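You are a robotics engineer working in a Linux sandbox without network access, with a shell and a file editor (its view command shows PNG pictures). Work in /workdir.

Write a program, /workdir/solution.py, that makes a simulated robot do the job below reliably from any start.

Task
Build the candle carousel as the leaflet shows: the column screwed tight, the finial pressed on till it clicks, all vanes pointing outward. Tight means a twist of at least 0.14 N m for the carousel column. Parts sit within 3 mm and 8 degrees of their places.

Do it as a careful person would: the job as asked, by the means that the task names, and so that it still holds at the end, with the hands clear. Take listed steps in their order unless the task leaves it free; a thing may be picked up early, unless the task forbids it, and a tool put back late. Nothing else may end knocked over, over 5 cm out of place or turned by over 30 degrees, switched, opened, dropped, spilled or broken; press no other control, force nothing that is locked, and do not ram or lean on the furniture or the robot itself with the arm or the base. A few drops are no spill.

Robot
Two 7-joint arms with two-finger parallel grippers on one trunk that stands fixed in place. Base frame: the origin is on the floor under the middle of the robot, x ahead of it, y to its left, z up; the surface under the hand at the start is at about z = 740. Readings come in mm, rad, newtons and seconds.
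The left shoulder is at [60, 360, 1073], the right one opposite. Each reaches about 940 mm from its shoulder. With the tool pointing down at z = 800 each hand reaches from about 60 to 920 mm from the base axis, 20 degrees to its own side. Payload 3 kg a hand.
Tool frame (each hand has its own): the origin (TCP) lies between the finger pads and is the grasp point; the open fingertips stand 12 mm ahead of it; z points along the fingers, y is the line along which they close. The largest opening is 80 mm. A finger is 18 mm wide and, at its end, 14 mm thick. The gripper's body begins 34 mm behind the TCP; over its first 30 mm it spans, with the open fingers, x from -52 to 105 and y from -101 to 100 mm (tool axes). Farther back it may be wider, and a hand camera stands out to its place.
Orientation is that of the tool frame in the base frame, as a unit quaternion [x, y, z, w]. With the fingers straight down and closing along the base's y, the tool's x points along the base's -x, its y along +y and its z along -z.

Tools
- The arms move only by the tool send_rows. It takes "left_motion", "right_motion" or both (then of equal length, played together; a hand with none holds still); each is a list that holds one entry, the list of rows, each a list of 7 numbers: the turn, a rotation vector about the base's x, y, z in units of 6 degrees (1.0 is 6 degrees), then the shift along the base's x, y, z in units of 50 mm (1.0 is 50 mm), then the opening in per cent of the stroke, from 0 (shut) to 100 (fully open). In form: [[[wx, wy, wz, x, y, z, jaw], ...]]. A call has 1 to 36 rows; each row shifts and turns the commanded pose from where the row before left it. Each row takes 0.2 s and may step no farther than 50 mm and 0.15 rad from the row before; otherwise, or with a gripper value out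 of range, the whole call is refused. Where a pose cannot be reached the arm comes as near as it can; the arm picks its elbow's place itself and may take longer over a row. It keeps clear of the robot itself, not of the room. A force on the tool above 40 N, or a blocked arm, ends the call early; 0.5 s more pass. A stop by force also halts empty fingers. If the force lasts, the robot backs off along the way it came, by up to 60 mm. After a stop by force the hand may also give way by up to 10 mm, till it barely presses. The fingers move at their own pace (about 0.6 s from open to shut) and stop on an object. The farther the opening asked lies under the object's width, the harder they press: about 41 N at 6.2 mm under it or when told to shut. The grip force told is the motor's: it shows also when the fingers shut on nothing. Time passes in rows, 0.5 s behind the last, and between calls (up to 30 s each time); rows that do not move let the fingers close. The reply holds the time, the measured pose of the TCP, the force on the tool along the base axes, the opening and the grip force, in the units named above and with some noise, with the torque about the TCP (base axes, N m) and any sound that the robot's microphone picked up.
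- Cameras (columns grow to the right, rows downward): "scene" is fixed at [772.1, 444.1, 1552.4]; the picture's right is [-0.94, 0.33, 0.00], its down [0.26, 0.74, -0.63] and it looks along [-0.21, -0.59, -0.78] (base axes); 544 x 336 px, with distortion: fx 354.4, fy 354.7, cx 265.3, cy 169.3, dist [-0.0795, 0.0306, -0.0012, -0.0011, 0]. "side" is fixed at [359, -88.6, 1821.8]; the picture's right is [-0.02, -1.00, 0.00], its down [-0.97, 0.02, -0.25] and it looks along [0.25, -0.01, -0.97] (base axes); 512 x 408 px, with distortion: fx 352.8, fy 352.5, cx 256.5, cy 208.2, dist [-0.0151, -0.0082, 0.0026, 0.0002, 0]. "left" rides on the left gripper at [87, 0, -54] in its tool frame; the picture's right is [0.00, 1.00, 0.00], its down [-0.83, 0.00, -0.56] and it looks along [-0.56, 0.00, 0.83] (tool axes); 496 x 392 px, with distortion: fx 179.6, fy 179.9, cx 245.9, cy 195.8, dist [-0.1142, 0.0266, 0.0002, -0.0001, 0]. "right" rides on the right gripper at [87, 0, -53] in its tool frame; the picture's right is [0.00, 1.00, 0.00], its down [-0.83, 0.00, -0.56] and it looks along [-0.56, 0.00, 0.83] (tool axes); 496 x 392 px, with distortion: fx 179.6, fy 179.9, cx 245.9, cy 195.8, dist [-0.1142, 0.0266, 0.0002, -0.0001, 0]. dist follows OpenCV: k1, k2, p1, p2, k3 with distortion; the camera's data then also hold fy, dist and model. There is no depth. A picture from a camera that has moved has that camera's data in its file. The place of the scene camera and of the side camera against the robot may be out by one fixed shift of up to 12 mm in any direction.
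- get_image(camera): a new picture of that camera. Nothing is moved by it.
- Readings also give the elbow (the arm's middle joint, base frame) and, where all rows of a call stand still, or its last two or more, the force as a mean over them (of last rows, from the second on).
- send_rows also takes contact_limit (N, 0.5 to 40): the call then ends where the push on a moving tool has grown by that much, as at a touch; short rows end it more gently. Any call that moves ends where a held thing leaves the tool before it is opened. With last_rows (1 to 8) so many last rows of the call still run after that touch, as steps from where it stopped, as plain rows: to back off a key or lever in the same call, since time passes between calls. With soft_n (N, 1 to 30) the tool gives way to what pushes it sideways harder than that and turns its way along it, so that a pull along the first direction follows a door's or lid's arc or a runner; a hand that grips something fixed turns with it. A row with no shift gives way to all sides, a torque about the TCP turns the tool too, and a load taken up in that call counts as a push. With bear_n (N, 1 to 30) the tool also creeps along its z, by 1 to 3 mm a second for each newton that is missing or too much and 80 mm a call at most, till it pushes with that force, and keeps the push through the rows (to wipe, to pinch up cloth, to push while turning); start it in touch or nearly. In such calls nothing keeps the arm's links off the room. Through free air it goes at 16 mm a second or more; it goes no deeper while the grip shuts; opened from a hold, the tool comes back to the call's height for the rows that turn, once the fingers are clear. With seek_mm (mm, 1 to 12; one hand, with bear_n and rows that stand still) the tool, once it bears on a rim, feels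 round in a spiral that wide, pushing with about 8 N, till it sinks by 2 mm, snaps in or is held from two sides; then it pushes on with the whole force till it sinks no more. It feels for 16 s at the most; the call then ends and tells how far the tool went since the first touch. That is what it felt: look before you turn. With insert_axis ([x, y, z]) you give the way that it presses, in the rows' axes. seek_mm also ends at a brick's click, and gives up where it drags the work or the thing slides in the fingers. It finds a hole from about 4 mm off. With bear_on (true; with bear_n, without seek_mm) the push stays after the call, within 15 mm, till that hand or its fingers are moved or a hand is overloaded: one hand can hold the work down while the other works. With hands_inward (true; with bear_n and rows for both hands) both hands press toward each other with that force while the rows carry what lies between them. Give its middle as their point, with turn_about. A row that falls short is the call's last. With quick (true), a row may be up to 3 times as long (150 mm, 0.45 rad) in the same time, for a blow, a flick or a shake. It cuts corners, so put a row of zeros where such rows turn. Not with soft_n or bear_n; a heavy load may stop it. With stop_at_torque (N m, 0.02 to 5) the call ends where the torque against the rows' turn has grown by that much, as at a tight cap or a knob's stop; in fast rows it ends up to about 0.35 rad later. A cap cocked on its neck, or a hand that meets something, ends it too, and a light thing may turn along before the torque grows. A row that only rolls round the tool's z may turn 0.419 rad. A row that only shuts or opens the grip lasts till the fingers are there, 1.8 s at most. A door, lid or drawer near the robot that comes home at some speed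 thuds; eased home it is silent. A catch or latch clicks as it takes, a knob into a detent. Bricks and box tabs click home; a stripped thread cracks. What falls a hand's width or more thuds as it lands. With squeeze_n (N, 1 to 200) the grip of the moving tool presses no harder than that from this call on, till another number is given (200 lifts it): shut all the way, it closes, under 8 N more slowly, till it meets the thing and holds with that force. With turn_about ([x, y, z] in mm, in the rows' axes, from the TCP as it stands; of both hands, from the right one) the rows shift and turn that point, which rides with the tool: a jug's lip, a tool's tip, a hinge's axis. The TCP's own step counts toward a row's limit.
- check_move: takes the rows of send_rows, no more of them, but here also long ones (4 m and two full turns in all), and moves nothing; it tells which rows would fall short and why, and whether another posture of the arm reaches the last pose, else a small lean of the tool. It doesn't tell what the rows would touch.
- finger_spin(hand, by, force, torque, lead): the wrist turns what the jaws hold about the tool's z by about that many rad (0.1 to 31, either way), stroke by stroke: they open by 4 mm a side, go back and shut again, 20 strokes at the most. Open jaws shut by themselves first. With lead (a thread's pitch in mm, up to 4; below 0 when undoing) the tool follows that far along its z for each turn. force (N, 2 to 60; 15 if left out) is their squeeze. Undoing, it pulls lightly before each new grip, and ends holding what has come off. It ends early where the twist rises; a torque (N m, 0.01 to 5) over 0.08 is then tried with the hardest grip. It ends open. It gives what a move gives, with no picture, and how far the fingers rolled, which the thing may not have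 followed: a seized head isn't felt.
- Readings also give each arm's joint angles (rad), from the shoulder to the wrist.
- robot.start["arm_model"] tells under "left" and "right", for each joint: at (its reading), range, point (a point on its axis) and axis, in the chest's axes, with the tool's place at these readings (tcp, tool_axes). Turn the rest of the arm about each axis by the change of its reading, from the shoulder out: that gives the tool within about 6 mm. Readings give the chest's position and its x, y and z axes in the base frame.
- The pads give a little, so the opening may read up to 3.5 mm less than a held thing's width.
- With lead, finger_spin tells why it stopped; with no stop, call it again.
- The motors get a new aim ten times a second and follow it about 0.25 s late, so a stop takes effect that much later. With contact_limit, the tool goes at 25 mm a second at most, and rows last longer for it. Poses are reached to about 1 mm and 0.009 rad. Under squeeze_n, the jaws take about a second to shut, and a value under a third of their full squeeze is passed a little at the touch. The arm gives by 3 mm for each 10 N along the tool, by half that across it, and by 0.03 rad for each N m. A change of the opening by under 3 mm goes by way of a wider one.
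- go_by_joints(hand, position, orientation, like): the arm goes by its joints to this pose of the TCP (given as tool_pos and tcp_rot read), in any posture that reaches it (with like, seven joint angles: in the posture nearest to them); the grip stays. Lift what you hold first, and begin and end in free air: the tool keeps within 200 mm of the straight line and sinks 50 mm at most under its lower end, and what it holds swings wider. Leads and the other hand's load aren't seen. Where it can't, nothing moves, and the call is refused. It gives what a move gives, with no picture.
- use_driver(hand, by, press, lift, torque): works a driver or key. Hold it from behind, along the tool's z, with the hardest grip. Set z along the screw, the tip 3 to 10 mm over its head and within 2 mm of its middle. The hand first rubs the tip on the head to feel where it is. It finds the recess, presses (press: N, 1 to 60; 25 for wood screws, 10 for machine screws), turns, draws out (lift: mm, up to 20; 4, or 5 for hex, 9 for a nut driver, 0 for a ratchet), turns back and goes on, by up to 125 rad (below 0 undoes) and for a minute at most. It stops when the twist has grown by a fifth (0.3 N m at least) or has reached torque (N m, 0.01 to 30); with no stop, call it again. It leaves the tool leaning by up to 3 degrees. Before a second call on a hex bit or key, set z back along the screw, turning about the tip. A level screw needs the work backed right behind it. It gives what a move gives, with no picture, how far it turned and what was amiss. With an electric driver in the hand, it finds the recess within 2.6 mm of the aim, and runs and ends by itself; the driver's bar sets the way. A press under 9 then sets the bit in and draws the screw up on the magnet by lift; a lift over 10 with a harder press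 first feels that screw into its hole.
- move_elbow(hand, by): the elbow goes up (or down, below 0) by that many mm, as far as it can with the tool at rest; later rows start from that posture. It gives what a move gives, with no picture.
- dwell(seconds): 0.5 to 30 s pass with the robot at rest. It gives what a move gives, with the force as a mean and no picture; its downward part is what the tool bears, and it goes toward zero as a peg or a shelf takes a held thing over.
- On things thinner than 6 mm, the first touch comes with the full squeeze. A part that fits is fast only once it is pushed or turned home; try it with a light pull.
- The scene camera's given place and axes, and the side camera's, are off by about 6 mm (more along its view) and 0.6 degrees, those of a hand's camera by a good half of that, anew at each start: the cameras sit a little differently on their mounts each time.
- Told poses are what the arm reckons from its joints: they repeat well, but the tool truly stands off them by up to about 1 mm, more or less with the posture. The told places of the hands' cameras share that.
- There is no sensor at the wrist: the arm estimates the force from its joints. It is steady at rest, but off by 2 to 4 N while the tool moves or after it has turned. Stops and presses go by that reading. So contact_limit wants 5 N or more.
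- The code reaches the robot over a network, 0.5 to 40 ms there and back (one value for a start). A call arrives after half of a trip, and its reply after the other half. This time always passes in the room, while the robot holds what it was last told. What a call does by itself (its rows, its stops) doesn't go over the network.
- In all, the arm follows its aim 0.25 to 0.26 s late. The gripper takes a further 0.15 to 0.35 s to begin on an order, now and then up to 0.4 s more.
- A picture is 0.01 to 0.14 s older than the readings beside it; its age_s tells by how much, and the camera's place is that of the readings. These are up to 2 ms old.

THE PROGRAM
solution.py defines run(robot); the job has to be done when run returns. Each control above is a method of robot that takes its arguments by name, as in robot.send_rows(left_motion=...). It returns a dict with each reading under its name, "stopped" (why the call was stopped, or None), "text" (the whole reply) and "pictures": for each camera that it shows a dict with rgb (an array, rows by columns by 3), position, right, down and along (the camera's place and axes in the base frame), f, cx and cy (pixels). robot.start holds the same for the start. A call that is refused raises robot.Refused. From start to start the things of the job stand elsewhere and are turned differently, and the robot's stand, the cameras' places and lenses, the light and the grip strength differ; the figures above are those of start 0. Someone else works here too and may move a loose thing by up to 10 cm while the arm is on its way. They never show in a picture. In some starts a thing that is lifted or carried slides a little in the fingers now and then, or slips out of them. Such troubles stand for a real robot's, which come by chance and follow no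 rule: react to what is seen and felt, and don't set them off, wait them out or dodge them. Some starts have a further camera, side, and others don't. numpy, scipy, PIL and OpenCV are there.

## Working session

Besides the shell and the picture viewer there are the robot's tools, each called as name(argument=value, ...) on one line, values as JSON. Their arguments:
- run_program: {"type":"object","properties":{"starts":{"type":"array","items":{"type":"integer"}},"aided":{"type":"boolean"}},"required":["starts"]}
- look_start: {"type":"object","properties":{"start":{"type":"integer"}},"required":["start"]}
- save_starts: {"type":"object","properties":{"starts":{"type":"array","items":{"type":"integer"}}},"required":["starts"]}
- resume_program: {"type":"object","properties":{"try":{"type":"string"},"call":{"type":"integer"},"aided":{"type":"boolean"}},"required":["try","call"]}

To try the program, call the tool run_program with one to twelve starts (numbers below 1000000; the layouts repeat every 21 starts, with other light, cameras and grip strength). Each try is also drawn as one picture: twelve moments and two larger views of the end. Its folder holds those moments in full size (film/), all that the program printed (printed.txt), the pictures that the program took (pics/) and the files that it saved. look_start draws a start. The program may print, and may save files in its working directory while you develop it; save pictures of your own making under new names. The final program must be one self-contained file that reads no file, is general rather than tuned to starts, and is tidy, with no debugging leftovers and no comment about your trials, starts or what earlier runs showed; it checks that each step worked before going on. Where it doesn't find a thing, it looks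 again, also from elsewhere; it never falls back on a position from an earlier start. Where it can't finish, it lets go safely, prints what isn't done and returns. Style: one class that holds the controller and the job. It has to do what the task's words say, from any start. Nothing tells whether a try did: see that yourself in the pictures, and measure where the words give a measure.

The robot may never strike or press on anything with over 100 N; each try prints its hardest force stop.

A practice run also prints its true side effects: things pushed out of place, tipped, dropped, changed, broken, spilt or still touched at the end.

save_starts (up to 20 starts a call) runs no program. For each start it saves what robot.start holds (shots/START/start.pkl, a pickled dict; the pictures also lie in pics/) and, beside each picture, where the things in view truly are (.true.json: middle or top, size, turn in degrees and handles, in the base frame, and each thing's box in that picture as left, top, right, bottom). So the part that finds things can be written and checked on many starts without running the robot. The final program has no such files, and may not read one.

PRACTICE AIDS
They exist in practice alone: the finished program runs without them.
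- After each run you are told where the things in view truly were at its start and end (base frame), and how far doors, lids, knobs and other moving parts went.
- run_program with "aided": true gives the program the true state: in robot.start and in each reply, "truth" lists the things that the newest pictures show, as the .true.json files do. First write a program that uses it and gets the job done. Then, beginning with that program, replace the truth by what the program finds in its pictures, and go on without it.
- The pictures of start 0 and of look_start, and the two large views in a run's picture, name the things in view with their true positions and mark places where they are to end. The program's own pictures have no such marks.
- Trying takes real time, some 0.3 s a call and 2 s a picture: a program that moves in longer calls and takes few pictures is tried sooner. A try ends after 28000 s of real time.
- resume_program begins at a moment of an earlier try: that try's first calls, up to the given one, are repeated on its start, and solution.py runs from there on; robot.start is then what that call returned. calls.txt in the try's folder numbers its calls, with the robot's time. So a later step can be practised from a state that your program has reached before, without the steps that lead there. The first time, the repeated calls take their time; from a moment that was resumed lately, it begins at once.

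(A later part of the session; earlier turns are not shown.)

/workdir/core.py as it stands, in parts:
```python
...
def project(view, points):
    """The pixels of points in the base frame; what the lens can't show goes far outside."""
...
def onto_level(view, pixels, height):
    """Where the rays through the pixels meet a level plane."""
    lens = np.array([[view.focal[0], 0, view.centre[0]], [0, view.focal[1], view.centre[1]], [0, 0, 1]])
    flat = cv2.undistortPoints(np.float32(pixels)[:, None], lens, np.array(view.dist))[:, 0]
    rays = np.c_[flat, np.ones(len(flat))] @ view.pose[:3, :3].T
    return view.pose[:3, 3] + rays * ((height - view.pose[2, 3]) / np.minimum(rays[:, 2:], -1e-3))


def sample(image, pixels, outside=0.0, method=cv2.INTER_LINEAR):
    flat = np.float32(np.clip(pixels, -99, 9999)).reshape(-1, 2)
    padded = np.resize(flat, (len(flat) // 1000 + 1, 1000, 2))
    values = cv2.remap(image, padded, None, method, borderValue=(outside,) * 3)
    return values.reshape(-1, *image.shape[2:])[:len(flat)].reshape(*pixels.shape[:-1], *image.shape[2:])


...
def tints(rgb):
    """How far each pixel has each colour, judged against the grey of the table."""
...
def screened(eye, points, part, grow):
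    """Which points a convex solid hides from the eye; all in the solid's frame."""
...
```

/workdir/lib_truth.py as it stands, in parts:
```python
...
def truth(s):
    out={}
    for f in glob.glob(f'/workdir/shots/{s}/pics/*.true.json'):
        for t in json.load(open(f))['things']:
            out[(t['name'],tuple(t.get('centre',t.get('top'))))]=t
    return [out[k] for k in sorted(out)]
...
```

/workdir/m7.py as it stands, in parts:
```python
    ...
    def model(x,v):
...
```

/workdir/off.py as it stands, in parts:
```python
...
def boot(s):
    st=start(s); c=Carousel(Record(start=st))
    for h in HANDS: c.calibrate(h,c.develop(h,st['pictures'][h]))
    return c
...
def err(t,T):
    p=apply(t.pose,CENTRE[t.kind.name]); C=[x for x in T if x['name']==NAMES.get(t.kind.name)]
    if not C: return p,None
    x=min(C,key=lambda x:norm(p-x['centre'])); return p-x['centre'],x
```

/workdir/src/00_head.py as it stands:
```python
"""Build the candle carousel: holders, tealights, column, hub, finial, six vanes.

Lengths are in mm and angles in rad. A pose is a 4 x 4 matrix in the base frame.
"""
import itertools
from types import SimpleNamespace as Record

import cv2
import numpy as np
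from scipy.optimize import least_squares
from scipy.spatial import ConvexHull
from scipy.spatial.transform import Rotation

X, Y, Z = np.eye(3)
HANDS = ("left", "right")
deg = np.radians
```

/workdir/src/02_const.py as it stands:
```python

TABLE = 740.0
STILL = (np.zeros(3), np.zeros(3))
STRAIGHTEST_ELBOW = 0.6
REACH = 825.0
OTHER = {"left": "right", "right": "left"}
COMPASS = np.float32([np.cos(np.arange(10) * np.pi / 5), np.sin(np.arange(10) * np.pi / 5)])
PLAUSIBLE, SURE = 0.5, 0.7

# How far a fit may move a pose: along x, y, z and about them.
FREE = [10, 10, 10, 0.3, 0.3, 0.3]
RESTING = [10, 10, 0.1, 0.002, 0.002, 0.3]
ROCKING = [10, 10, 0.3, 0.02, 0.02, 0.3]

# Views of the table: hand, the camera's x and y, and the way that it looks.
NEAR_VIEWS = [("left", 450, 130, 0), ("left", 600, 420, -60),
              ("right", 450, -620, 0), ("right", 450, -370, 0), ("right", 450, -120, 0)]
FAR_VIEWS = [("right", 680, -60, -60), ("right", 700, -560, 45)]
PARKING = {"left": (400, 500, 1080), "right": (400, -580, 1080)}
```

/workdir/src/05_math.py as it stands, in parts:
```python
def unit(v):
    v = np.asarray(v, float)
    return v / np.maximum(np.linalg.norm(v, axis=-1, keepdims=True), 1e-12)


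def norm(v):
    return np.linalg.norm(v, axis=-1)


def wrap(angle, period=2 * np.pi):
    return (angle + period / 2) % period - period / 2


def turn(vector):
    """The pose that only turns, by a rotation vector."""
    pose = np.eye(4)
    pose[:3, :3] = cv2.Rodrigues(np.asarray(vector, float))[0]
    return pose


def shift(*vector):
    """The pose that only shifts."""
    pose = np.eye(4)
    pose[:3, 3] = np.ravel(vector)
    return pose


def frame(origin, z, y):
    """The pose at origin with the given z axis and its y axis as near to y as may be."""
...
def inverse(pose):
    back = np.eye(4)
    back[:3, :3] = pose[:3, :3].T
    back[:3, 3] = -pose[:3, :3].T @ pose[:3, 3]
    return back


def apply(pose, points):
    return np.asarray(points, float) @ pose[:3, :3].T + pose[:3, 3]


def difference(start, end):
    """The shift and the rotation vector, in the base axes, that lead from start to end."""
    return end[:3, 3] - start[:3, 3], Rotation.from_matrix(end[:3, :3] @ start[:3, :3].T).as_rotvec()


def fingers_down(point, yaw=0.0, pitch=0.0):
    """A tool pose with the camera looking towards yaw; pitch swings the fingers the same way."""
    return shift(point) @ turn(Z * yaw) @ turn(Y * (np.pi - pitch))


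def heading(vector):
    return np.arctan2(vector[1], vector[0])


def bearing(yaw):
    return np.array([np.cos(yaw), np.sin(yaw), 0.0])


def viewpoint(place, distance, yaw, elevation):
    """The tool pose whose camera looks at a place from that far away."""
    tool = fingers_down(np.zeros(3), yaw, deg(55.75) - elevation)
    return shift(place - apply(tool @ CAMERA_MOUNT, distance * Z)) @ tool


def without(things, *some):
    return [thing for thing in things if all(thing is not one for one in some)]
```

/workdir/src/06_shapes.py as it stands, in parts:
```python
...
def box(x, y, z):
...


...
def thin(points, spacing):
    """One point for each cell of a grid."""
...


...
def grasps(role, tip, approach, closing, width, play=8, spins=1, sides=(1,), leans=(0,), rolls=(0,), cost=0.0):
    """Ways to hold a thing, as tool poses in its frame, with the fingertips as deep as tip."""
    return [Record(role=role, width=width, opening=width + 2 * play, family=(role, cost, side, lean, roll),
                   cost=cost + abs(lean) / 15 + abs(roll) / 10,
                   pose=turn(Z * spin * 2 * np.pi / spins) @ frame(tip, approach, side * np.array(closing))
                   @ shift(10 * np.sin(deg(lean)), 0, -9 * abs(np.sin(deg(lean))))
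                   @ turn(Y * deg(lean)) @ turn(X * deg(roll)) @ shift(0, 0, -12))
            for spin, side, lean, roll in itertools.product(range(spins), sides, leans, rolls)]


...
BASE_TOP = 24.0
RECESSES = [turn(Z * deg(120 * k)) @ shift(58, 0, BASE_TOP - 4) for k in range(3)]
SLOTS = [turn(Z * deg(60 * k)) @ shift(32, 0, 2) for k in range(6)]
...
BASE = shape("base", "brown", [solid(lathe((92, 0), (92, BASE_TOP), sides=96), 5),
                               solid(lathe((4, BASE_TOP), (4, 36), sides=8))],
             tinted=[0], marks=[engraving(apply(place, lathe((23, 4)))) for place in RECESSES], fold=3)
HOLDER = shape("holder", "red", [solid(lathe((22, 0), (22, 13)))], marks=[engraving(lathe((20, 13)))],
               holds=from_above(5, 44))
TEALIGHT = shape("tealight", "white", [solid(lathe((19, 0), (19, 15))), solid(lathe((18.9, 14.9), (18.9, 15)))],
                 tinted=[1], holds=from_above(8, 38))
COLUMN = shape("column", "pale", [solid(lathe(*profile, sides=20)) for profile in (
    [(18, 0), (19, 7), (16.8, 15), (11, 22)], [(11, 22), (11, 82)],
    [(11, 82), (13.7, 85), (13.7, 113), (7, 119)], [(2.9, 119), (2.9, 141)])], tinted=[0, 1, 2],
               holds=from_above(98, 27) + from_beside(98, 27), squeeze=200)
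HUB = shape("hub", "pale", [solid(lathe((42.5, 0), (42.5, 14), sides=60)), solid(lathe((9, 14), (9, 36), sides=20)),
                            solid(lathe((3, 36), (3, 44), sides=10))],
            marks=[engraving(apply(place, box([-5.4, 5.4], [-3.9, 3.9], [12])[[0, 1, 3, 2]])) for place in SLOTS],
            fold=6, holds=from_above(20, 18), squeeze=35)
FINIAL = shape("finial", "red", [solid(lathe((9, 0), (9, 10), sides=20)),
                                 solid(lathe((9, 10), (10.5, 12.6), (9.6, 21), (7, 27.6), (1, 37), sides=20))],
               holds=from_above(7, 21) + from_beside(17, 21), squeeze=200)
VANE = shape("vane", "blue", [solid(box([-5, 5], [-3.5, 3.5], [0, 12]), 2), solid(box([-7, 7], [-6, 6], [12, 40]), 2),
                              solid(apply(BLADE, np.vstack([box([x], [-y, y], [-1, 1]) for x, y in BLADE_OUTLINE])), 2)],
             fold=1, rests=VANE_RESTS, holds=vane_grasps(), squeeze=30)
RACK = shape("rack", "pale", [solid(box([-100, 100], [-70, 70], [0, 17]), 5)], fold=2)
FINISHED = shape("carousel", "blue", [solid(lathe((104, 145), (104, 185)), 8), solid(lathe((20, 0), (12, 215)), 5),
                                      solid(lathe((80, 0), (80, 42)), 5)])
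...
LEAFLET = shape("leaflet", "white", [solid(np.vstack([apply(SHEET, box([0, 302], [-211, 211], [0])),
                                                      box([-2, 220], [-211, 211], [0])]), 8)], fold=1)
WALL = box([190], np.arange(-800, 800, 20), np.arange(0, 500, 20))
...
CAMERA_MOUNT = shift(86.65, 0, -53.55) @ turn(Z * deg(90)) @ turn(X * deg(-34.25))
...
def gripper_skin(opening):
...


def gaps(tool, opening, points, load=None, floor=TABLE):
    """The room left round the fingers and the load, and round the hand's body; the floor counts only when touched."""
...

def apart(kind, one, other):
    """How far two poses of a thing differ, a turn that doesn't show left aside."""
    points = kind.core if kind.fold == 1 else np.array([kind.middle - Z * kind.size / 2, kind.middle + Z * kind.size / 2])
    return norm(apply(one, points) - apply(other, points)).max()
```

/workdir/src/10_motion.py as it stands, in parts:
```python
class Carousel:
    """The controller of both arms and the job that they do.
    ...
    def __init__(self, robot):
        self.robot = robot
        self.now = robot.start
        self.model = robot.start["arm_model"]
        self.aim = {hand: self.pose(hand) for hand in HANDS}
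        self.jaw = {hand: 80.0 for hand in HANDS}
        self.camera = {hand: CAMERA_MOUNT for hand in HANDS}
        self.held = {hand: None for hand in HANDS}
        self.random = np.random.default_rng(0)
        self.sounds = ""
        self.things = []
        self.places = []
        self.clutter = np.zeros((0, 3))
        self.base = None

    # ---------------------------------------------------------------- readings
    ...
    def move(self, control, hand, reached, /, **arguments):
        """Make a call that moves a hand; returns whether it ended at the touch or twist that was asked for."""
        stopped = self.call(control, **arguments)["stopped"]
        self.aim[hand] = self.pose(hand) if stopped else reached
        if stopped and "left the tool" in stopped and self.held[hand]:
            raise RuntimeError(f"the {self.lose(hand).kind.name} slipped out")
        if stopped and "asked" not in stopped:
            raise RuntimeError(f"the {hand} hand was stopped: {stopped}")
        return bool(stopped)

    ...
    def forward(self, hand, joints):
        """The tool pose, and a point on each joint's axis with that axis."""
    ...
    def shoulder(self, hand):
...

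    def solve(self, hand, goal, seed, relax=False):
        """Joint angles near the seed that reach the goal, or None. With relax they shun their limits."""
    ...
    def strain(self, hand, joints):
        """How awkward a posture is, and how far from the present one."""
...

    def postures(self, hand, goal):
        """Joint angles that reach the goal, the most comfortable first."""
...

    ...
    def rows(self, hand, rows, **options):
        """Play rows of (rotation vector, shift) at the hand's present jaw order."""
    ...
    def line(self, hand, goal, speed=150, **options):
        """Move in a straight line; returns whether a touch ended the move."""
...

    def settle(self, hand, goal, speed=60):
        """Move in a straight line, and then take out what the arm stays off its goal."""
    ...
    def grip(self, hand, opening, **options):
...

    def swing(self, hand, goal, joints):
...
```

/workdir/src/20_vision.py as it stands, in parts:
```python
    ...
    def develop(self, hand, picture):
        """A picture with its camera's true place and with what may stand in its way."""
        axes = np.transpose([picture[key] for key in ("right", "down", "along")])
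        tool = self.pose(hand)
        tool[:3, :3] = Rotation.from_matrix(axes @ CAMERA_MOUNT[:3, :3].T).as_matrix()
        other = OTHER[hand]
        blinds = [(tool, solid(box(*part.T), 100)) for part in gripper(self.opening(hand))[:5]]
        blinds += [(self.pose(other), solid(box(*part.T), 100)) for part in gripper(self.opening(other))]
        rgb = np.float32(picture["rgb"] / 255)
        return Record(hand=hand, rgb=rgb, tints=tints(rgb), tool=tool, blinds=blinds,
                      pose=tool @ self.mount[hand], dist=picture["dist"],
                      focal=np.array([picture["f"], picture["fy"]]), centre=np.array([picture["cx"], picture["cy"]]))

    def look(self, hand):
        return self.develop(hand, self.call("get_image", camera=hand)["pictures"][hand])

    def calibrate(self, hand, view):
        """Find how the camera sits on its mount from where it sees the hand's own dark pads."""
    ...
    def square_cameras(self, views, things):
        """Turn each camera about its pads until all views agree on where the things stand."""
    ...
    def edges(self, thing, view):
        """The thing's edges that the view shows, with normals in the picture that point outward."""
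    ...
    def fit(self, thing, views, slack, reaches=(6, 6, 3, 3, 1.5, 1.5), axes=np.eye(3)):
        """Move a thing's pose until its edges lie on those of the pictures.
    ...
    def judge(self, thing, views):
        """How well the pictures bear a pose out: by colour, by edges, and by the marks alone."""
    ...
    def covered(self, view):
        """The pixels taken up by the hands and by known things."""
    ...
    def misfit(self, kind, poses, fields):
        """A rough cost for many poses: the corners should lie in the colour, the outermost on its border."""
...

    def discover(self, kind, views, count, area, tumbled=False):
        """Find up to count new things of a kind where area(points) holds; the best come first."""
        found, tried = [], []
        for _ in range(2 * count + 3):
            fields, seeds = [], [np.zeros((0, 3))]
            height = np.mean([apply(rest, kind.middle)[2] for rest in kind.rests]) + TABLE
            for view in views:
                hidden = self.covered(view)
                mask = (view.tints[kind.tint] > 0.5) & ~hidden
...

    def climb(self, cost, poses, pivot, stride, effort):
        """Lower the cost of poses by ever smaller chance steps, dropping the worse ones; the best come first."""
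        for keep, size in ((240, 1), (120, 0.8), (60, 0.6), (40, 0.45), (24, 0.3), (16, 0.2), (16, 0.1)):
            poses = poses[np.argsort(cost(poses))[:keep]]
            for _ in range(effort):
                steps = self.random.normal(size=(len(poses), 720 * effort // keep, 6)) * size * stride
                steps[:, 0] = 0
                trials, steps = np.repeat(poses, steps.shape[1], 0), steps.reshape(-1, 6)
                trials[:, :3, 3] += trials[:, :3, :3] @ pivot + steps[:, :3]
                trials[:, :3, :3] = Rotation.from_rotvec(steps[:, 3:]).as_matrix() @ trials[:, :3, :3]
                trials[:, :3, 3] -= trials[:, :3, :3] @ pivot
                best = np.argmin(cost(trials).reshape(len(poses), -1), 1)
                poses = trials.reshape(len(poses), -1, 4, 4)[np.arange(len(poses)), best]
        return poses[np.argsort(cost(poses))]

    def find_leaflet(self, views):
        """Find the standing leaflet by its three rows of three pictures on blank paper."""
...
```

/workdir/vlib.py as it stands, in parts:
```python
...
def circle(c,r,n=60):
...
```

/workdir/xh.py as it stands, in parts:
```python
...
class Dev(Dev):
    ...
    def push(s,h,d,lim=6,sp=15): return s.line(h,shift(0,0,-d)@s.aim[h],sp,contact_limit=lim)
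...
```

```bash
cd /workdir && python3 - <<'E'
p='/workdir/src/20_vision.py'; s=open(p).read()
s=s.replace('self.mount[','self.camera[')
s='\n'+s
a=s.index('    def discover('); b=s.index('    def climb(')
s=s[:a]+'''    def clues(self, kind, views, area, tumbled):
        """Where unexplained colour of a kind may stand in the area, and each view's distances to its borders."""
        rest = np.mean([apply(rest, kind.middle)[2] for rest in kind.rests])
        heights = TABLE + (np.arange(6, 190, 6) if tumbled else np.array([rest]))
        fields, seeds = [], [np.zeros((0, 3))]
        for view in views:
            hidden = self.covered(view)
            mask = (view.tints[kind.tint] > 0.5) & ~hidden
            pixels = np.argwhere(cv2.blur(np.float32(mask), (3, 3)) > 0.6)[::2, ::-1]
            if not len(pixels):
                continue
            spots = np.vstack([onto_level(view, pixels, height) for height in heights])
            seeds.append(spots[area(spots)])
            if len(seeds[-1]):
                size = 0.15 * kind.size * view.focal[0] / np.median(norm(seeds[-1] - view.pose[:3, 3]))
                outside, inside = (np.minimum(cv2.distanceTransform(np.uint8(side), cv2.DIST_L2, 3) / size, 1)
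                                   for side in (~(mask | hidden), mask))
                fields.append((view, np.dstack([outside, inside, np.float32(hidden)])))
        seeds = thin(np.vstack(seeds), kind.size / (12 if tumbled else 6))
        if tumbled and len(seeds):
            outside, _, hidden = np.moveaxis([sample(field, project(view, seeds), 1.0) for view, field in fields], -1, 0)
            seeds = seeds[(np.sum((outside < 0.1) & (hidden < 0.5), 0) > 1) & (np.max(outside * (1 - hidden), 0) < 0.4)]
        return seeds, fields

    def discover(self, kind, views, area, tumbled=False):
        """The best new thing of a kind where area(points) holds, or None. Unless tumbled, it rests on the table."""
        seeds, fields = self.clues(kind, views, area, tumbled)
        for _ in range(4):
            if not len(seeds):
                break
            thing = self.best_match(kind, seeds, fields, tumbled)
            if thing.score > PLAUSIBLE and area(apply(thing.pose, kind.middle)):
                return thing
            seeds = seeds[norm(seeds[:, :2] - thing.seed[:2]) > kind.size / 3]
        return None

    def best_match(self, kind, seeds, fields, tumbled):
        """Try many poses about the most promising seed, improve them by chance steps, and fit the best."""
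        if tumbled:
            places = seeds[self.random.integers(len(seeds), size=6000)]
            poses = np.tile(np.eye(4), (len(places), 1, 1))
            poses[:, :3, :3] = Rotation.random(len(places), self.random).as_matrix()
            poses[:, :3, 3] = places - poses[:, :3, :3] @ kind.middle
        else:
            rests = np.array([turn(Z * yaw) @ rest for rest in kind.rests
                              for yaw in (deg(np.arange(0, 360, 20)) if kind.fold in (1, 2) else [0])])
            rests[:, :2, 3] = -(rests[:, :2, :3] @ kind.middle)
            places = np.repeat(seeds * [1, 1, 0] + TABLE * Z, len(rests), 0)
            poses = np.tile(rests, (len(seeds), 1, 1))
            poses[:, :3, 3] += places
        costs = self.misfit(kind, poses, fields)
        first = np.argmin(costs)
        fields = sorted(fields, key=lambda pair: self.misfit(kind, poses[[first]], [pair])[0])[:4]
        near = norm(places - places[first]) < 0.5 * kind.size
        poses = poses[near][np.argsort(costs[near])[:240]]
        freedom = np.ones(6) if tumbled else np.array([1, 1, 0, 0, 0, 1.0])
        poses = self.climb(lambda trials: self.misfit(kind, trials, fields), poses, kind.middle,
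                           freedom * np.repeat([0.05 * kind.size, 0.25], 3), 2 if tumbled else 1)
        views, matches = [view for view, _ in fields], []
        for pose in poses:
            if len(matches) < 4 and all(apart(kind, pose, match.first) > 0.12 * kind.size for match in matches):
                match = Record(kind=kind, pose=pose, first=pose, seed=places[first], tumbled=tumbled)
                self.fit(match, views, FREE if tumbled else RESTING, (4, 3, 2, 1.5))
                match.score = self.judge(match, views).score
                matches.append(match)
        return max(matches, key=lambda match: match.score)

'''+s[b:]
s+='''
    def find_clutter(self, views):
        """Points in whatever stands on the table and isn't known: there no view sees through to the table."""
        grid = box(np.arange(200, 1100, 10), np.arange(-900, 700, 10), TABLE + np.array([0, 10, 30, 50, 70]))
        votes = 0
        for view in views:
            table = cv2.morphologyEx(view.tints["table"], cv2.MORPH_OPEN, np.ones((11, 11), np.uint8))
            free = np.float32(~self.covered(view))
            votes = votes + sample(np.dstack([table * free, free]), project(view, grid))
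        clear, seen = np.moveaxis(votes.reshape(90, 160, 5, 2), -1, 0)
        _, labels = cv2.connectedComponents(np.uint8(clear[..., 0] > 0.5 * seen[..., 0] + 0.1))
        cells = np.argwhere(labels == np.argmax(np.bincount(labels[labels > 0])))
        table = cv2.fillConvexPoly(np.zeros(labels.shape, np.uint8), cv2.convexHull(np.int32(cells[:, ::-1])), 1)
        table = cv2.erode(table, np.ones((5, 5), np.uint8), borderValue=0) > 0
        filled = np.logical_and.accumulate((clear < 0.5) & (seen > 1.5), axis=2) & table[..., None]
        filled[..., 0] = False
        points = grid[filled.ravel()]
        known = KDTree(np.vstack([apply(thing.pose, thing.kind.skin)[:, :2] for thing in self.things]))
        self.table = grid.reshape(90, 160, 5, 3)[table, 0]
        return points[known.query(points[:, :2])[0] > 30]
'''
open(p,'w').write(s)
p='/workdir/src/00_head.py'; s=open(p).read()
s=s.replace('import ConvexHull','import ConvexHull, KDTree'); open(p,'w').write(s)
p='/workdir/src/10_motion.py'; s=open(p).read()
s=s.replace('''        self.base = None
''','''        self.table = np.zeros((0, 3))
        self.base = Record(kind=BASE, thing=None, on=None)
        self.tight = False
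'''); open(p,'w').write(s)
p='/workdir/src/02_const.py'; s=open(p).read()
s+='''
# For each part: how far above its seat it first can touch, where the hand stops, the tolerance of that, and the push.
SEATS = {"holder": Record(entry=4, stop=0, tolerance=2.2, force=6),
         "tealight": Record(entry=11, stop=3, tolerance=3.5, force=6),
         "column": Record(entry=12, stop=5.5, tolerance=3, force=6),
         "hub": Record(entry=24, stop=0, tolerance=3, force=6),
         "finial": Record(entry=8, stop=0, tolerance=2.5, force=18),
         "vane": Record(entry=12, stop=-1.5, tolerance=3, force=6)}
PROBES = [(0, 0), (1.5, 0), (-1.5, 0), (0, 1.2), (0, -1.2), (3, 0), (-3, 0)]
TIGHT = 0.25
SETBACKS = 25
'''
open(p,'w').write(s)
E
cat > src/30_plan.py <<'E'

    # ---------------------------------------------------------------- planning

    def obstacles(self, hand, *ignored, alone=False):
        """Points on all that a hand must keep off; the other hand is among them unless alone."""
        points = [apply(thing.pose, thing.kind.skin) for thing in without(self.things, self.held[hand], *ignored)]
        if not alone:
            points.append(apply(self.pose(OTHER[hand]), gripper_skin(self.opening(OTHER[hand]))))
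        return np.vstack(points + [self.clutter])

    def load(self, hand):
        """What the hand holds, as boxes in the tool frame."""
        if not self.held[hand]:
            return None
        parts = [apply(inverse(self.held[hand].hold), part.corners) for part in self.held[hand].kind.solids]
        return np.array([[corners.min(0), corners.max(0)] for corners in parts])

    def arm_gap(self, hand, joints, points):
        """The room left round the forearm and the wrist."""
        tool, pivots, axes = self.forward(hand, joints)
        forearm = np.linspace(pivots[3], pivots[4], 7)[2:, None] + np.outer([-55, 0, 55], axes[5])
        centres = np.vstack([forearm.reshape(-1, 3), apply(tool, [-200 * Z, -235 * Z])])
        points = points[points[:, 2] > centres[:, 2].min() - 100]
        return min(norm(points[:, None] - centres).min(initial=200), centres[:, 2].min() - TABLE) - 58

    def choose(self, hand, options, points, further=None):
        """The best option whose tool pose the hand can reach from its hover without touching anything, or None.

        further(option) gives what an option costs later on, or None where it leads nowhere.
        """
        def guess(option):
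            return option.cost + 0.15 * norm(difference(self.aim[hand], option.tool)[1])

        near = [option for option in options if max(norm(apply(pose, -207 * Z) - self.shoulder(hand))
                                                    for pose in (option.tool, option.hover)) < REACH]
        best, successes = None, 0
        for cost, option in sorted(((guess(option), option) for option in near), key=lambda pair: pair[0]):
            if best and (cost + 0.3 > best.total or successes > 7):
                break
            fingers, body = np.min([gaps(pose, option.opening, points)
                                    for pose in np.linspace(option.tool, option.hover, 3)], 0)
            cost += 0.25 * max(0, 4 - fingers) + 0.08 * max(0, 15 - body)
            if min(fingers, body) < 0 or (best and cost + 0.3 > best.total):
                continue
            for joints in self.postures(hand, option.tool):
                hovering = self.solve(hand, option.hover, joints)
                if hovering is not None and min(self.arm_gap(hand, posture, points) for posture in (joints, hovering)) > 0:
                    later = further(option) if further else 0
                    if later is not None:
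                        total = cost + later + self.strain(hand, joints)
                        successes += 1
                        if not best or total < best.total:
                            best = Record(**vars(option), joints=hovering, total=total)
                    break
        return best

    def route(self, hand, goal, joints, floor):
        """The stops of the lowest clear way by the joints to a goal, or None. It crosses no lower than floor."""
        points, load = self.obstacles(hand), self.load(hand)
        ends = (self.aim[hand], self.joints(hand)), (goal, joints)

        def room(posture):
            tool = self.forward(hand, posture)[0]
            return tool[:3, 3], min(*gaps(tool, self.opening(hand), points, load, TABLE + 10),
                                    self.arm_gap(hand, posture, points))

        def clear(start, end):
            a, b = start[0][:3, 3], end[0][:3, 3]
            for posture in np.linspace(start[1], end[1], int(np.abs(end[1] - start[1]).max() / 0.05 + norm(b - a) / 20) + 2):
                point, gap = room(posture)
                aside = norm(np.linspace(a, b, 20) - point).min()
                needed = min(14, *(spare - 1.5 + 0.15 * norm(point - place) for place, spare in tight))
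                if gap < needed or aside > 170 or point[2] < min(a[2], b[2]) - 40:
                    return False
            return True

        def raised(pose, posture, height):
            if height < pose[2, 3] + 10:
                return []
            for inward in (0, 40, 100):
                higher = shift(inward * bearing(heading(self.shoulder(hand) - pose[:3, 3])) + (height - pose[2, 3]) * Z) @ pose
                solved = self.solve(hand, higher, posture)
                if solved is not None:
                    return [(higher, solved)]
            return []

        tight = [room(posture) for _, posture in ends]
        lowest = max(floor, min(pose[2, 3] for pose, _ in ends))
        for height in lowest + np.array([0, 30, 60, 100, 140, 180, 230, 290, 360]):
            first, second = (raised(*end, height) for end in ends)
            for vias in ([first + second] if floor else [first, second, first + second]):
                stops = [ends[0], *vias, ends[1]]
                if all(clear(*leg) for leg in zip(stops, stops[1:])):
                    return stops[1:]
        return None

    def travel(self, hand, goal, joints, floor=0):
        if norm(goal[:3, 3] - self.aim[hand][:3, 3]) < 2 and np.abs(joints - self.joints(hand)).max() < 0.05:
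            return
        stops = self.route(hand, goal, joints, floor)
        if stops is None and not self.is_parked(hand) and norm(goal[:3, 3] - PARKING[hand]) > 20:
            self.park(hand)
            stops = self.route(hand, goal, joints, floor)
        if stops is None:
            raise RuntimeError(f"the {hand} hand has no clear way")
        for stop in stops:
            self.swing(hand, *stop)

    def is_parked(self, hand):
        return norm(self.aim[hand][:3, 3] - PARKING[hand]) < 20

    def park(self, hand):
        if not self.is_parked(hand):
            goal = fingers_down(PARKING[hand])
            self.travel(hand, goal, self.postures(hand, goal)[0])

    def free_spots(self):
        """A few roomy places on the table that both hands reach, away from the carousel: (cost, point)."""
        spots = self.table[(self.table[:, 0] > 370) & (self.table[:, 0] < 720)]
        known = [apply(thing.pose, thing.kind.skin) for thing in without(self.things, *self.held.values())]
        room = KDTree(np.vstack(known + [self.clutter])[:, :2]).query(spots[:, :2])[0]
        far = np.max([norm(spots[:, :2] - self.shoulder(hand)[:2]) for hand in HANDS], 0)
        costs = (np.maximum(0, 85 - room) / 15 + np.maximum(0, far - 660) / 60
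                 + np.maximum(0, 290 - norm(spots - self.base.thing.pose[:3, 3])) / 60 + (room < 45) * 99)
        found = []
        while len(found) < 5 and costs.min() < 99:
            found.append((costs.min(), spots[np.argmin(costs)]))
            costs[norm(spots - found[-1][1]) < 70] = 99
        return found
E
cat > src/40_find.py <<'E'

    # --------------------------------------------------- knowing where things are

    def riders(self, thing):
        """The parts that are mounted on a thing, and those on them."""
        direct = [place.thing for place in self.places if place.thing and place.on.thing is thing]
        return direct + [rider for part in direct for rider in self.riders(part)]

    def shove(self, thing, pose):
        change = pose @ inverse(thing.pose)
        for part in [thing] + self.riders(thing):
            part.pose = change @ part.pose

    def loose(self, *kinds):
        mounted = [place.thing for place in self.places]
        return [thing for thing in without(self.things, *mounted) if any(thing.kind is kind for kind in kinds)]

    def locate(self, thing, views, slack):
        """Refine a thing's pose; it has to be there in the last view too."""
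        before = thing.pose
        self.fit(thing, views, slack)
        thing.score = min(self.judge(thing, views).score, self.judge(thing, views[-1:]).score + 0.1)
        found, thing.pose = thing.pose, before
        if thing.score < PLAUSIBLE:
            raise RuntimeError(f"the {thing.kind.name} isn't where it was")
        self.shove(thing, found)

    def orient(self, thing, views):
        """Turn a round thing until its openings, and the parts that it bears, agree with the views."""
        start, riders = thing.pose, [part for part in self.riders(thing) if part.kind is HOLDER or part.kind is VANE]
        views = sorted(views, key=lambda view: -len(self.edges(thing, view).points))[:3]

        def agreement(angle):
            self.shove(thing, start @ turn(Z * angle))
            return (self.judge(thing, views).marks + sum(self.judge(part, views).colour for part in riders)
                    - 0.02 * abs(angle))

        half = 180 if riders else 180 // thing.kind.fold
        self.shove(thing, start @ turn(Z * max(deg(np.arange(-half, half, 3)), key=agreement)))
        self.locate(thing, sorted(views, key=lambda view: self.judge(thing, [view]).score), RESTING)

    def overview(self, stations, twist):
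        views = []
        for hand, x, y, yaw in stations:
            self.park(OTHER[hand])
            goal = viewpoint(np.array([x, y, 1130.0]), 0, deg(yaw) + twist, deg(68))
            for joints in self.postures(hand, goal)[:1]:
                self.travel(hand, goal, joints, floor=1030)
                views.append(self.look(hand))
        return views

    def survey(self, twist=0.0):
        """Look over the whole table and find all the parts that aren't mounted yet."""
        def area(points):
            return (np.abs(points[..., 0] - 630) < 380) & (np.abs(points[..., 1] + 240) < 580)

        def gather(kind, count, tumbled=False):
            while len(self.loose(kind)) < count and (thing := self.discover(kind, views, area, tumbled)):
                self.things.append(thing)

        views = self.overview(NEAR_VIEWS, twist)
        self.things = without(self.things, *self.loose(LEAFLET))
        leaflet = self.find_leaflet(views)
        self.things.append(leaflet)
        self.clutter = apply(leaflet.pose, WALL)
        views += self.overview(FAR_VIEWS, twist)
        wanted = [(kind, sum(place.kind is kind and not place.thing for place in self.places))
                  for kind in (HUB, COLUMN, HOLDER, TEALIGHT, FINIAL, VANE)]
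        self.things = without(self.things, *self.loose(*(kind for kind, _ in wanted)))
        for kind, count in [(BASE, 1), (RACK, 1)] + wanted[:-1]:
            gather(kind, count)
        if not self.base.thing:
            self.square_cameras(views, self.loose(BASE, HUB, HOLDER, TEALIGHT))
            for thing in without(self.things, leaflet):
                self.fit(thing, views, RESTING)
                thing.score = self.judge(thing, views).score
            if not self.loose(BASE):
                raise RuntimeError("the base isn't in sight")
            self.orient(self.loose(BASE)[0], views)
            self.base.thing = self.loose(BASE)[0]
        for kind, count in wanted[::-1]:
            gather(kind, count)
            gather(kind, count, tumbled=True)
        self.clutter = np.vstack([self.clutter, self.find_clutter(views)])

    def peer(self, thing, earlier):
        """Look at a thing's place from close by, from another side than in the earlier views."""
        place = apply(thing.pose, thing.kind.middle)
        top = max(apply(part.pose, part.kind.corners)[:, 2].max() for part in [thing] + self.riders(thing))
        distance = 190 + 1.2 * (top - place[2])
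        hand = "left" if place[1] > 60 else "right"
        self.park(OTHER[hand])
        options, around = [], place + box([-20, 20], [-20, 20], [5])
        for yaw, elevation, farther in itertools.product(deg(np.arange(0, 360, 30)), deg([56, 72, 42]), (0, 70, 150)):
            tool = viewpoint(place, distance + farther, yaw, elevation)
            eye = (tool @ CAMERA_MOUNT)[:3, 3]
            alike = max([unit(eye - place) @ unit(view.pose[:3, 3] - place) for view in earlier], default=0)
            hidden = np.any([screened(apply(inverse(other.pose), eye), apply(inverse(other.pose), around), part, 0)
                             for other in without(self.things, thing, *self.riders(thing))
                             if norm(other.pose[:3, 3] - place) < 300 for part in other.kind.solids] + [around[:, 0] < 0], 0)
            options.append(Record(tool=tool, hover=tool, opening=self.opening(hand),
                                  cost=farther / 100 + abs(elevation - 1) + 12 * max(0, alike - 0.7) + 3 * hidden.mean()))
        option = self.choose(hand, options, self.obstacles(hand))
        if not option:
            raise RuntimeError(f"there is no view of the {thing.kind.name}")
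        self.travel(hand, option.tool, option.joints, floor=top + 40)
        return self.look(hand)

    def search(self, thing):
        """Look for a thing round its last place, from ever more sides; returns the views, or None if it isn't there."""
        place, views, best = apply(thing.pose, thing.kind.middle), [], None

        def area(points):
            return norm(points[..., :2] - place[:2]) < 190

        for _ in range(4):
            views.append(self.peer(thing, views))
            known, self.things = self.things, without(self.things, thing, *self.riders(thing))
            for tumbled in (False, True) if thing.kind is not BASE else (False,):
                if len(views) > 1 and not (best and best.score > SURE + 0.1):
                    found = self.discover(thing.kind, views, area, tumbled)
                    if found and (not best or found.score > best.score + 0.04):
                        best = found
            self.things = known
            if best and best.score > SURE:
                break
        if not best:
            return None
        if thing.kind is BASE:
            best.pose[:3, :3] = thing.pose[:3, :3]
        self.shove(thing, best.pose)
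        thing.score, thing.tumbled = max(best.score, SURE), best.tumbled
        return views

    def find_carousel(self):
        """Find the base again with all that is on it, and how it and the hub are turned."""
        views = self.search(self.base.thing)
        if not views:
            raise RuntimeError("the base isn't in sight")
        self.orient(self.base.thing, views)
        for place in self.places:
            if place.thing and place.kind is HUB:
                self.orient(place.thing, views)
            if place.thing:
                place.thing.score = 1.0

    def next_part(self, kind):
        """A loose part whose pose is sure; one that is in doubt is looked for first, as it may be in the way."""
        for attempt in range(4):
            for thing in self.loose(kind):
                if thing.score < SURE and not self.search(thing):
                    self.things = without(self.things, thing)
            if len(self.loose(kind)) >= sum(place.kind is kind and not place.thing for place in self.places):
                break
            if attempt and self.loose(kind):
                break
            self.survey(twist=0.5 * attempt)
        if not self.loose(kind):
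            raise RuntimeError(f"no {kind.name} is in sight")
        return min(self.loose(kind), key=lambda thing: norm(thing.pose[:2, 3] - self.base.thing.pose[:2, 3]))
E
cat > src/50_handle.py <<'E'

    # ---------------------------------------------------------------- handling

    def glance(self, hand, *offsets):
        """Pictures from where the hand is and from the offsets (tool axes) that are free."""
        start, points, views = self.aim[hand], self.obstacles(hand), [self.look(hand)]
        for offset in offsets:
            goal = start @ shift(offset)
            joints = self.solve(hand, goal, self.joints(hand))
            if (joints is not None and self.arm_gap(hand, joints, points) > 0
                    and min(gaps(goal, self.opening(hand), points, self.load(hand))) > 3):
                self.line(hand, goal)
                views.append(self.look(hand))
        return views

    def grasp_options(self, thing, grasps):
        options = []
        for grasp in grasps:
            tool = thing.pose @ grasp.pose
            options.append(Record(grasp=grasp, tool=tool, hover=tool @ shift(0, 0, -55), opening=grasp.opening,
                                  cost=grasp.cost + np.arccos(np.clip(-tool[2, 2], -1, 1))))
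        return options

    def take(self, hand, thing, option):
        """Go to a thing, measure it from the hover and again between the fingers, and grip it."""
        grasp = option.grasp
        self.grip(hand, grasp.opening)
        self.travel(hand, option.hover, option.joints)
        free = thing.tumbled or thing is self.held[OTHER[hand]]
        slack = FREE if free else ROCKING if thing.kind is VANE else RESTING
        views = self.glance(hand, *([(0, 35, -10), (0, -35, -10)] if free else []))
        self.locate(thing, views, slack)
        self.line(hand, thing.pose @ grasp.pose @ shift(0, 0, -45))
        for _ in range(3):
            touched = self.line(hand, thing.pose @ grasp.pose, 25, contact_limit=7)
            views.append(self.look(hand))
            self.locate(thing, views, slack)
            off = inverse(thing.pose @ grasp.pose) @ self.pose(hand)
            if abs(off[0, 3]) < 1.2 and abs(off[1, 3]) < 1.5 and abs(off[2, 3]) < 1.5:
                break
            if touched and abs(off[1, 3]) > 3:
                raise RuntimeError(f"the fingers landed on the {thing.kind.name}")
        if norm(off[:3, 3]) > 4:
            thing.score = 0.0
            raise RuntimeError(f"the fingers don't get round the {thing.kind.name}")
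        self.grip(hand, 0, squeeze_n=thing.kind.squeeze)
        if not grasp.width - 6 < self.opening(hand) < grasp.width + 6:
            thing.score = 0.0
            raise RuntimeError(f"the grip on the {thing.kind.name} is {self.opening(hand):.0f} mm wide")
        thing.grasp = grasp
        thing.hold = grasp.pose @ shift(off[0, 3], 0, off[2, 3]) @ turn(Y * np.arcsin(off[0, 2]))
        self.held[hand], self.held[OTHER[hand]] = thing, None

    def lose(self, hand):
        thing, self.held[hand] = self.held[hand], None
        thing.pose = shift(0, 0, TABLE + 15 - apply(thing.pose, thing.kind.middle)[2]) @ thing.pose
        thing.score = 0.0
        return thing

    def check_hold(self, hand, view, fresh=False):
        """See how the thing lies in the hand. A fresh grip has centred it; later on it may have slid or turned."""
        thing = self.held[hand]
        if self.opening(hand) < thing.grasp.width - 6:
            raise RuntimeError(f"the {self.lose(hand).kind.name} slipped out")
        thing.pose = before = view.tool @ inverse(thing.hold)
        slack = [1.5, 0.2, 0.1, 0.01, 0.02, 0.01] if fresh else [5, 0.1, 5, 0.01, 0.2, 0.01]
        self.fit(thing, [view], slack, axes=view.tool[:3, :3])
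        score = self.judge(thing, [view]).score
        if score < PLAUSIBLE:
            thing.pose = before
            raise RuntimeError(f"the {thing.kind.name} isn't in the hand as it should be")
        moved = norm(project(view, apply(thing.pose, thing.kind.core)) - project(view, apply(before, thing.kind.core)))
        if fresh or moved.mean() > 1.0:
            thing.hold = inverse(thing.pose) @ view.tool
        thing.pose = self.pose(hand) @ inverse(thing.hold)

    def pick(self, hand, thing, option, measured=True):
        self.park(OTHER[hand])
        self.take(hand, thing, option)
        if measured:
            self.check_hold(hand, self.look(hand), fresh=True)
        if self.line(hand, shift(0, 0, 25) @ self.aim[hand], 40, contact_limit=15):
            self.let_go(hand, 5)
            thing.score = 0.0
            raise RuntimeError(f"the {thing.kind.name} is caught")

    def let_go(self, hand, play, back=55):
        """Stop pressing, open the fingers by play on each side, and draw back."""
        if norm(self.pose(hand)[:3, 3] - self.aim[hand][:3, 3]) > 1:
            self.line(hand, self.pose(hand), 20)
        self.held[hand] = None
        self.grip(hand, min(80, self.opening(hand) + 2 + 2 * play))
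        self.line(hand, self.aim[hand] @ shift(0, 0, -back), 100)

    def put_down(self, hand):
        """Lay what the hand holds on a free spot, in its usual way of resting if that can be."""
        thing = self.held[hand]
        as_held = frame(np.zeros(3), thing.pose[:3, 2], thing.pose[:3, 1])
        options = []
        for cost, attitude in [(0, rest) for rest in thing.kind.rests[:2]] + [(4, as_held)]:
            middle, bottom = apply(attitude, thing.kind.middle), apply(attitude, thing.kind.corners)[:, 2].min()
            for (crowding, spot), yaw in itertools.product(self.free_spots(), deg(np.arange(0, 360, 30))):
                tool = shift(spot) @ turn(Z * yaw) @ shift(-middle[0], -middle[1], 2 - bottom) @ attitude @ thing.hold
                options.append(Record(tool=tool, hover=shift(0, 0, 25) @ tool, opening=self.opening(hand) + 12,
                                      cost=cost + crowding + norm(spot - self.aim[hand][:3, 3]) / 500))
        self.park(OTHER[hand])
        option = self.choose(hand, options, self.obstacles(hand))
        if not option:
            raise RuntimeError(f"there is no place to put the {thing.kind.name} down")
        self.travel(hand, option.hover, option.joints)
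        self.line(hand, shift(0, 0, -5) @ option.tool, 15, contact_limit=6)
        self.let_go(hand, 5)
        thing.score = 0.0

    def set_aside(self, thing):
        """Move a thing, gripped in any way by either hand, to where it can be taken properly."""
        for hand in sorted(HANDS, key=lambda hand: norm(thing.pose[:3, 3] - self.shoulder(hand))):
            option = self.choose(hand, self.grasp_options(thing, thing.kind.grasps), self.obstacles(hand, alone=True))
            if option:
                self.pick(hand, thing, option, measured=False)
                return self.put_down(hand)
        thing.score = 0.0
        raise RuntimeError(f"no hand gets at the {thing.kind.name}")

    def pass_on(self, giver, role):
        """Hand the held thing to the other hand, low over a free part of the table."""
        thing, taker = self.held[giver], OTHER[giver]
        options, spots = [], self.free_spots()
        for grasp in fitting(thing.kind, thing.hold, self.opening(giver), role):
            ways = {giver: thing.hold[:3, 2], taker: grasp.pose[:3, 2]}
            local = frame((thing.hold[:3, 3] + grasp.pose[:3, 3]) / 2, ways["left"] - ways["right"],
                          ways["left"] + ways["right"] + 0.01 * thing.hold[:3, 0])
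            for (crowding, spot), height, yaw, roll in itertools.product(spots, (100, 135, 180), (0, -25, 25), (0, -30, 30)):
                pose = frame(spot + height * Z, bearing(deg(yaw - 90)), -Z) @ turn(Z * deg(roll)) @ inverse(local)
                tool, meeting = pose @ thing.hold, pose @ grasp.pose
                options.append(Record(tool=tool, hover=tool, opening=self.opening(giver),
                                      cost=crowding + height / 100 + abs(yaw) / 60 + abs(roll) / 60,
                                      taking=Record(grasp=grasp, tool=meeting, hover=meeting @ shift(0, 0, -65),
                                                    opening=grasp.opening, cost=0)))
        around = self.obstacles(taker, thing, alone=True)

        def taking(option):
            choice = self.choose(taker, [option.taking], around)
            return choice and choice.total

        option = self.choose(giver, options, self.obstacles(giver), taking)
        if not option:
            raise RuntimeError(f"the hands find no place to pass the {thing.kind.name}")
        self.travel(giver, option.tool, option.joints)
        self.check_hold(giver, self.look(giver))
        option = self.choose(taker, self.grasp_options(thing, [option.taking.grasp]), around)
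        if not option:
            raise RuntimeError(f"the {thing.kind.name} has turned away from the {taker} hand")
        self.take(taker, thing, option)
        self.let_go(giver, 7, back=75)
        self.check_hold(taker, self.look(taker), fresh=True)
E
cat > src/60_job.py <<'E'

    # --------------------------------------------------------------------- job

    def list_places(self):
        """The leaflet's steps: which kind of part goes where on which other."""
        def add(kind, on, offset):
            self.places.append(Record(kind=kind, on=on, offset=offset, thing=None))
            return self.places[-1]

        for holder in [add(HOLDER, self.base, recess) for recess in RECESSES]:
            add(TEALIGHT, holder, shift(0, 0, 2))
        column = add(COLUMN, self.base, shift(0, 0, BASE_TOP))
        hub = add(HUB, column, shift(0, 0, 117) @ turn(Z * deg(30)))
        add(FINIAL, hub, shift(0, 0, 36))
        for slot in SLOTS:
            add(VANE, hub, slot)

    def seat(self, place):
        return place.on.thing.pose @ place.offset

    def next_place(self):
        """The next empty place; for a vane the slot that points most to the left of the right arm's way."""
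        empty = [place for place in self.places if not place.thing]
        if empty and empty[0].kind is VANE:
            way = bearing(heading(self.base.thing.pose[:3, 3] - self.shoulder("right")) + deg(120))
            return max(empty, key=lambda place: self.seat(place)[:3, 0] @ way)
        return empty[0] if empty else None

    def seating(self, hand, place, hold, width):
        """The best way for a hand with this hold on a part to bring it to its place, or None."""
        options, kind = [], place.kind
        for yaw in np.linspace(0, 2 * np.pi, kind.fold or 18, endpoint=False):
            tool = self.seat(place) @ shift(0, 0, SEATS[kind.name].stop + 2) @ turn(Z * yaw) @ hold
            options.append(Record(yaw=yaw, tool=tool, hover=shift(0, 0, 50) @ tool, opening=width + 10, cost=0))
        beside = self.riders(place.on.thing) if kind is VANE else []
        return self.choose(hand, options, self.obstacles(hand, *beside, *self.loose(kind), alone=True))

    def plan_pick(self, hand, thing, place, *more):
        """The best grasp of a part from which the hand can go on to mount it, or None."""
        costs = {}

        def further(option):
            grasp = option.grasp
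            if grasp.family not in costs:
                if thing.kind is not VANE:
                    seating = self.seating(hand, place, grasp.pose, grasp.width)
                    costs[grasp.family] = seating and seating.total
                elif stands_in_hand(grasp.pose):
                    costs[grasp.family] = 0
                else:
                    costs[grasp.family] = 1 if fitting(VANE, grasp.pose, grasp.width, "blade") else None
            return costs[grasp.family]

        roles = ("top", "ends") if thing.kind is VANE else ("top", "side") if thing.kind is FINIAL else ("top",)
        grasps = [grasp for grasp in thing.kind.grasps if grasp.role in roles and grasp.square
                  and (thing.kind is not COLUMN or grasp.cost == 0)]
        points = np.vstack([self.obstacles(hand, alone=True), *more])
        return self.choose(hand, self.grasp_options(thing, grasps), points, further)

    def make_room(self):
        """Set aside the vanes that the finished carousel would shut in."""
        finished = apply(self.base.thing.pose, FINISHED.skin)
        for thing in self.loose(VANE):
            if not self.plan_pick("right", thing, None, finished):
                if thing.score < SURE and not self.search(thing):
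                    self.things = without(self.things, thing)
                elif not self.plan_pick("right", thing, None, finished):
                    self.set_aside(thing)

    def fetch(self, place):
        """Get a part into a hand so that it can go to its place; returns that hand."""
        for _ in range(4):
            thing = self.next_part(place.kind)
            if self.is_seated(thing, place):
                place.thing = thing
                return None
            plans = [(hand, self.plan_pick(hand, thing, place)) for hand in (["right"] if place.kind is VANE else HANDS)]
            plans = [(hand, plan) for hand, plan in plans if plan]
            if plans:
                hand, plan = min(plans, key=lambda pair: pair[1].total)
                self.pick(hand, thing, plan)
                break
            self.set_aside(thing)
        else:
            raise RuntimeError(f"the {place.kind.name} can't be gripped as its place needs")
        if place.kind is VANE and not stands_in_hand(thing.hold):
            self.pass_on("right", "blade")
            self.pass_on("left", "top")
            self.park("left")
        return hand

    def is_seated(self, thing, place):
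        off = inverse(self.seat(place)) @ thing.pose
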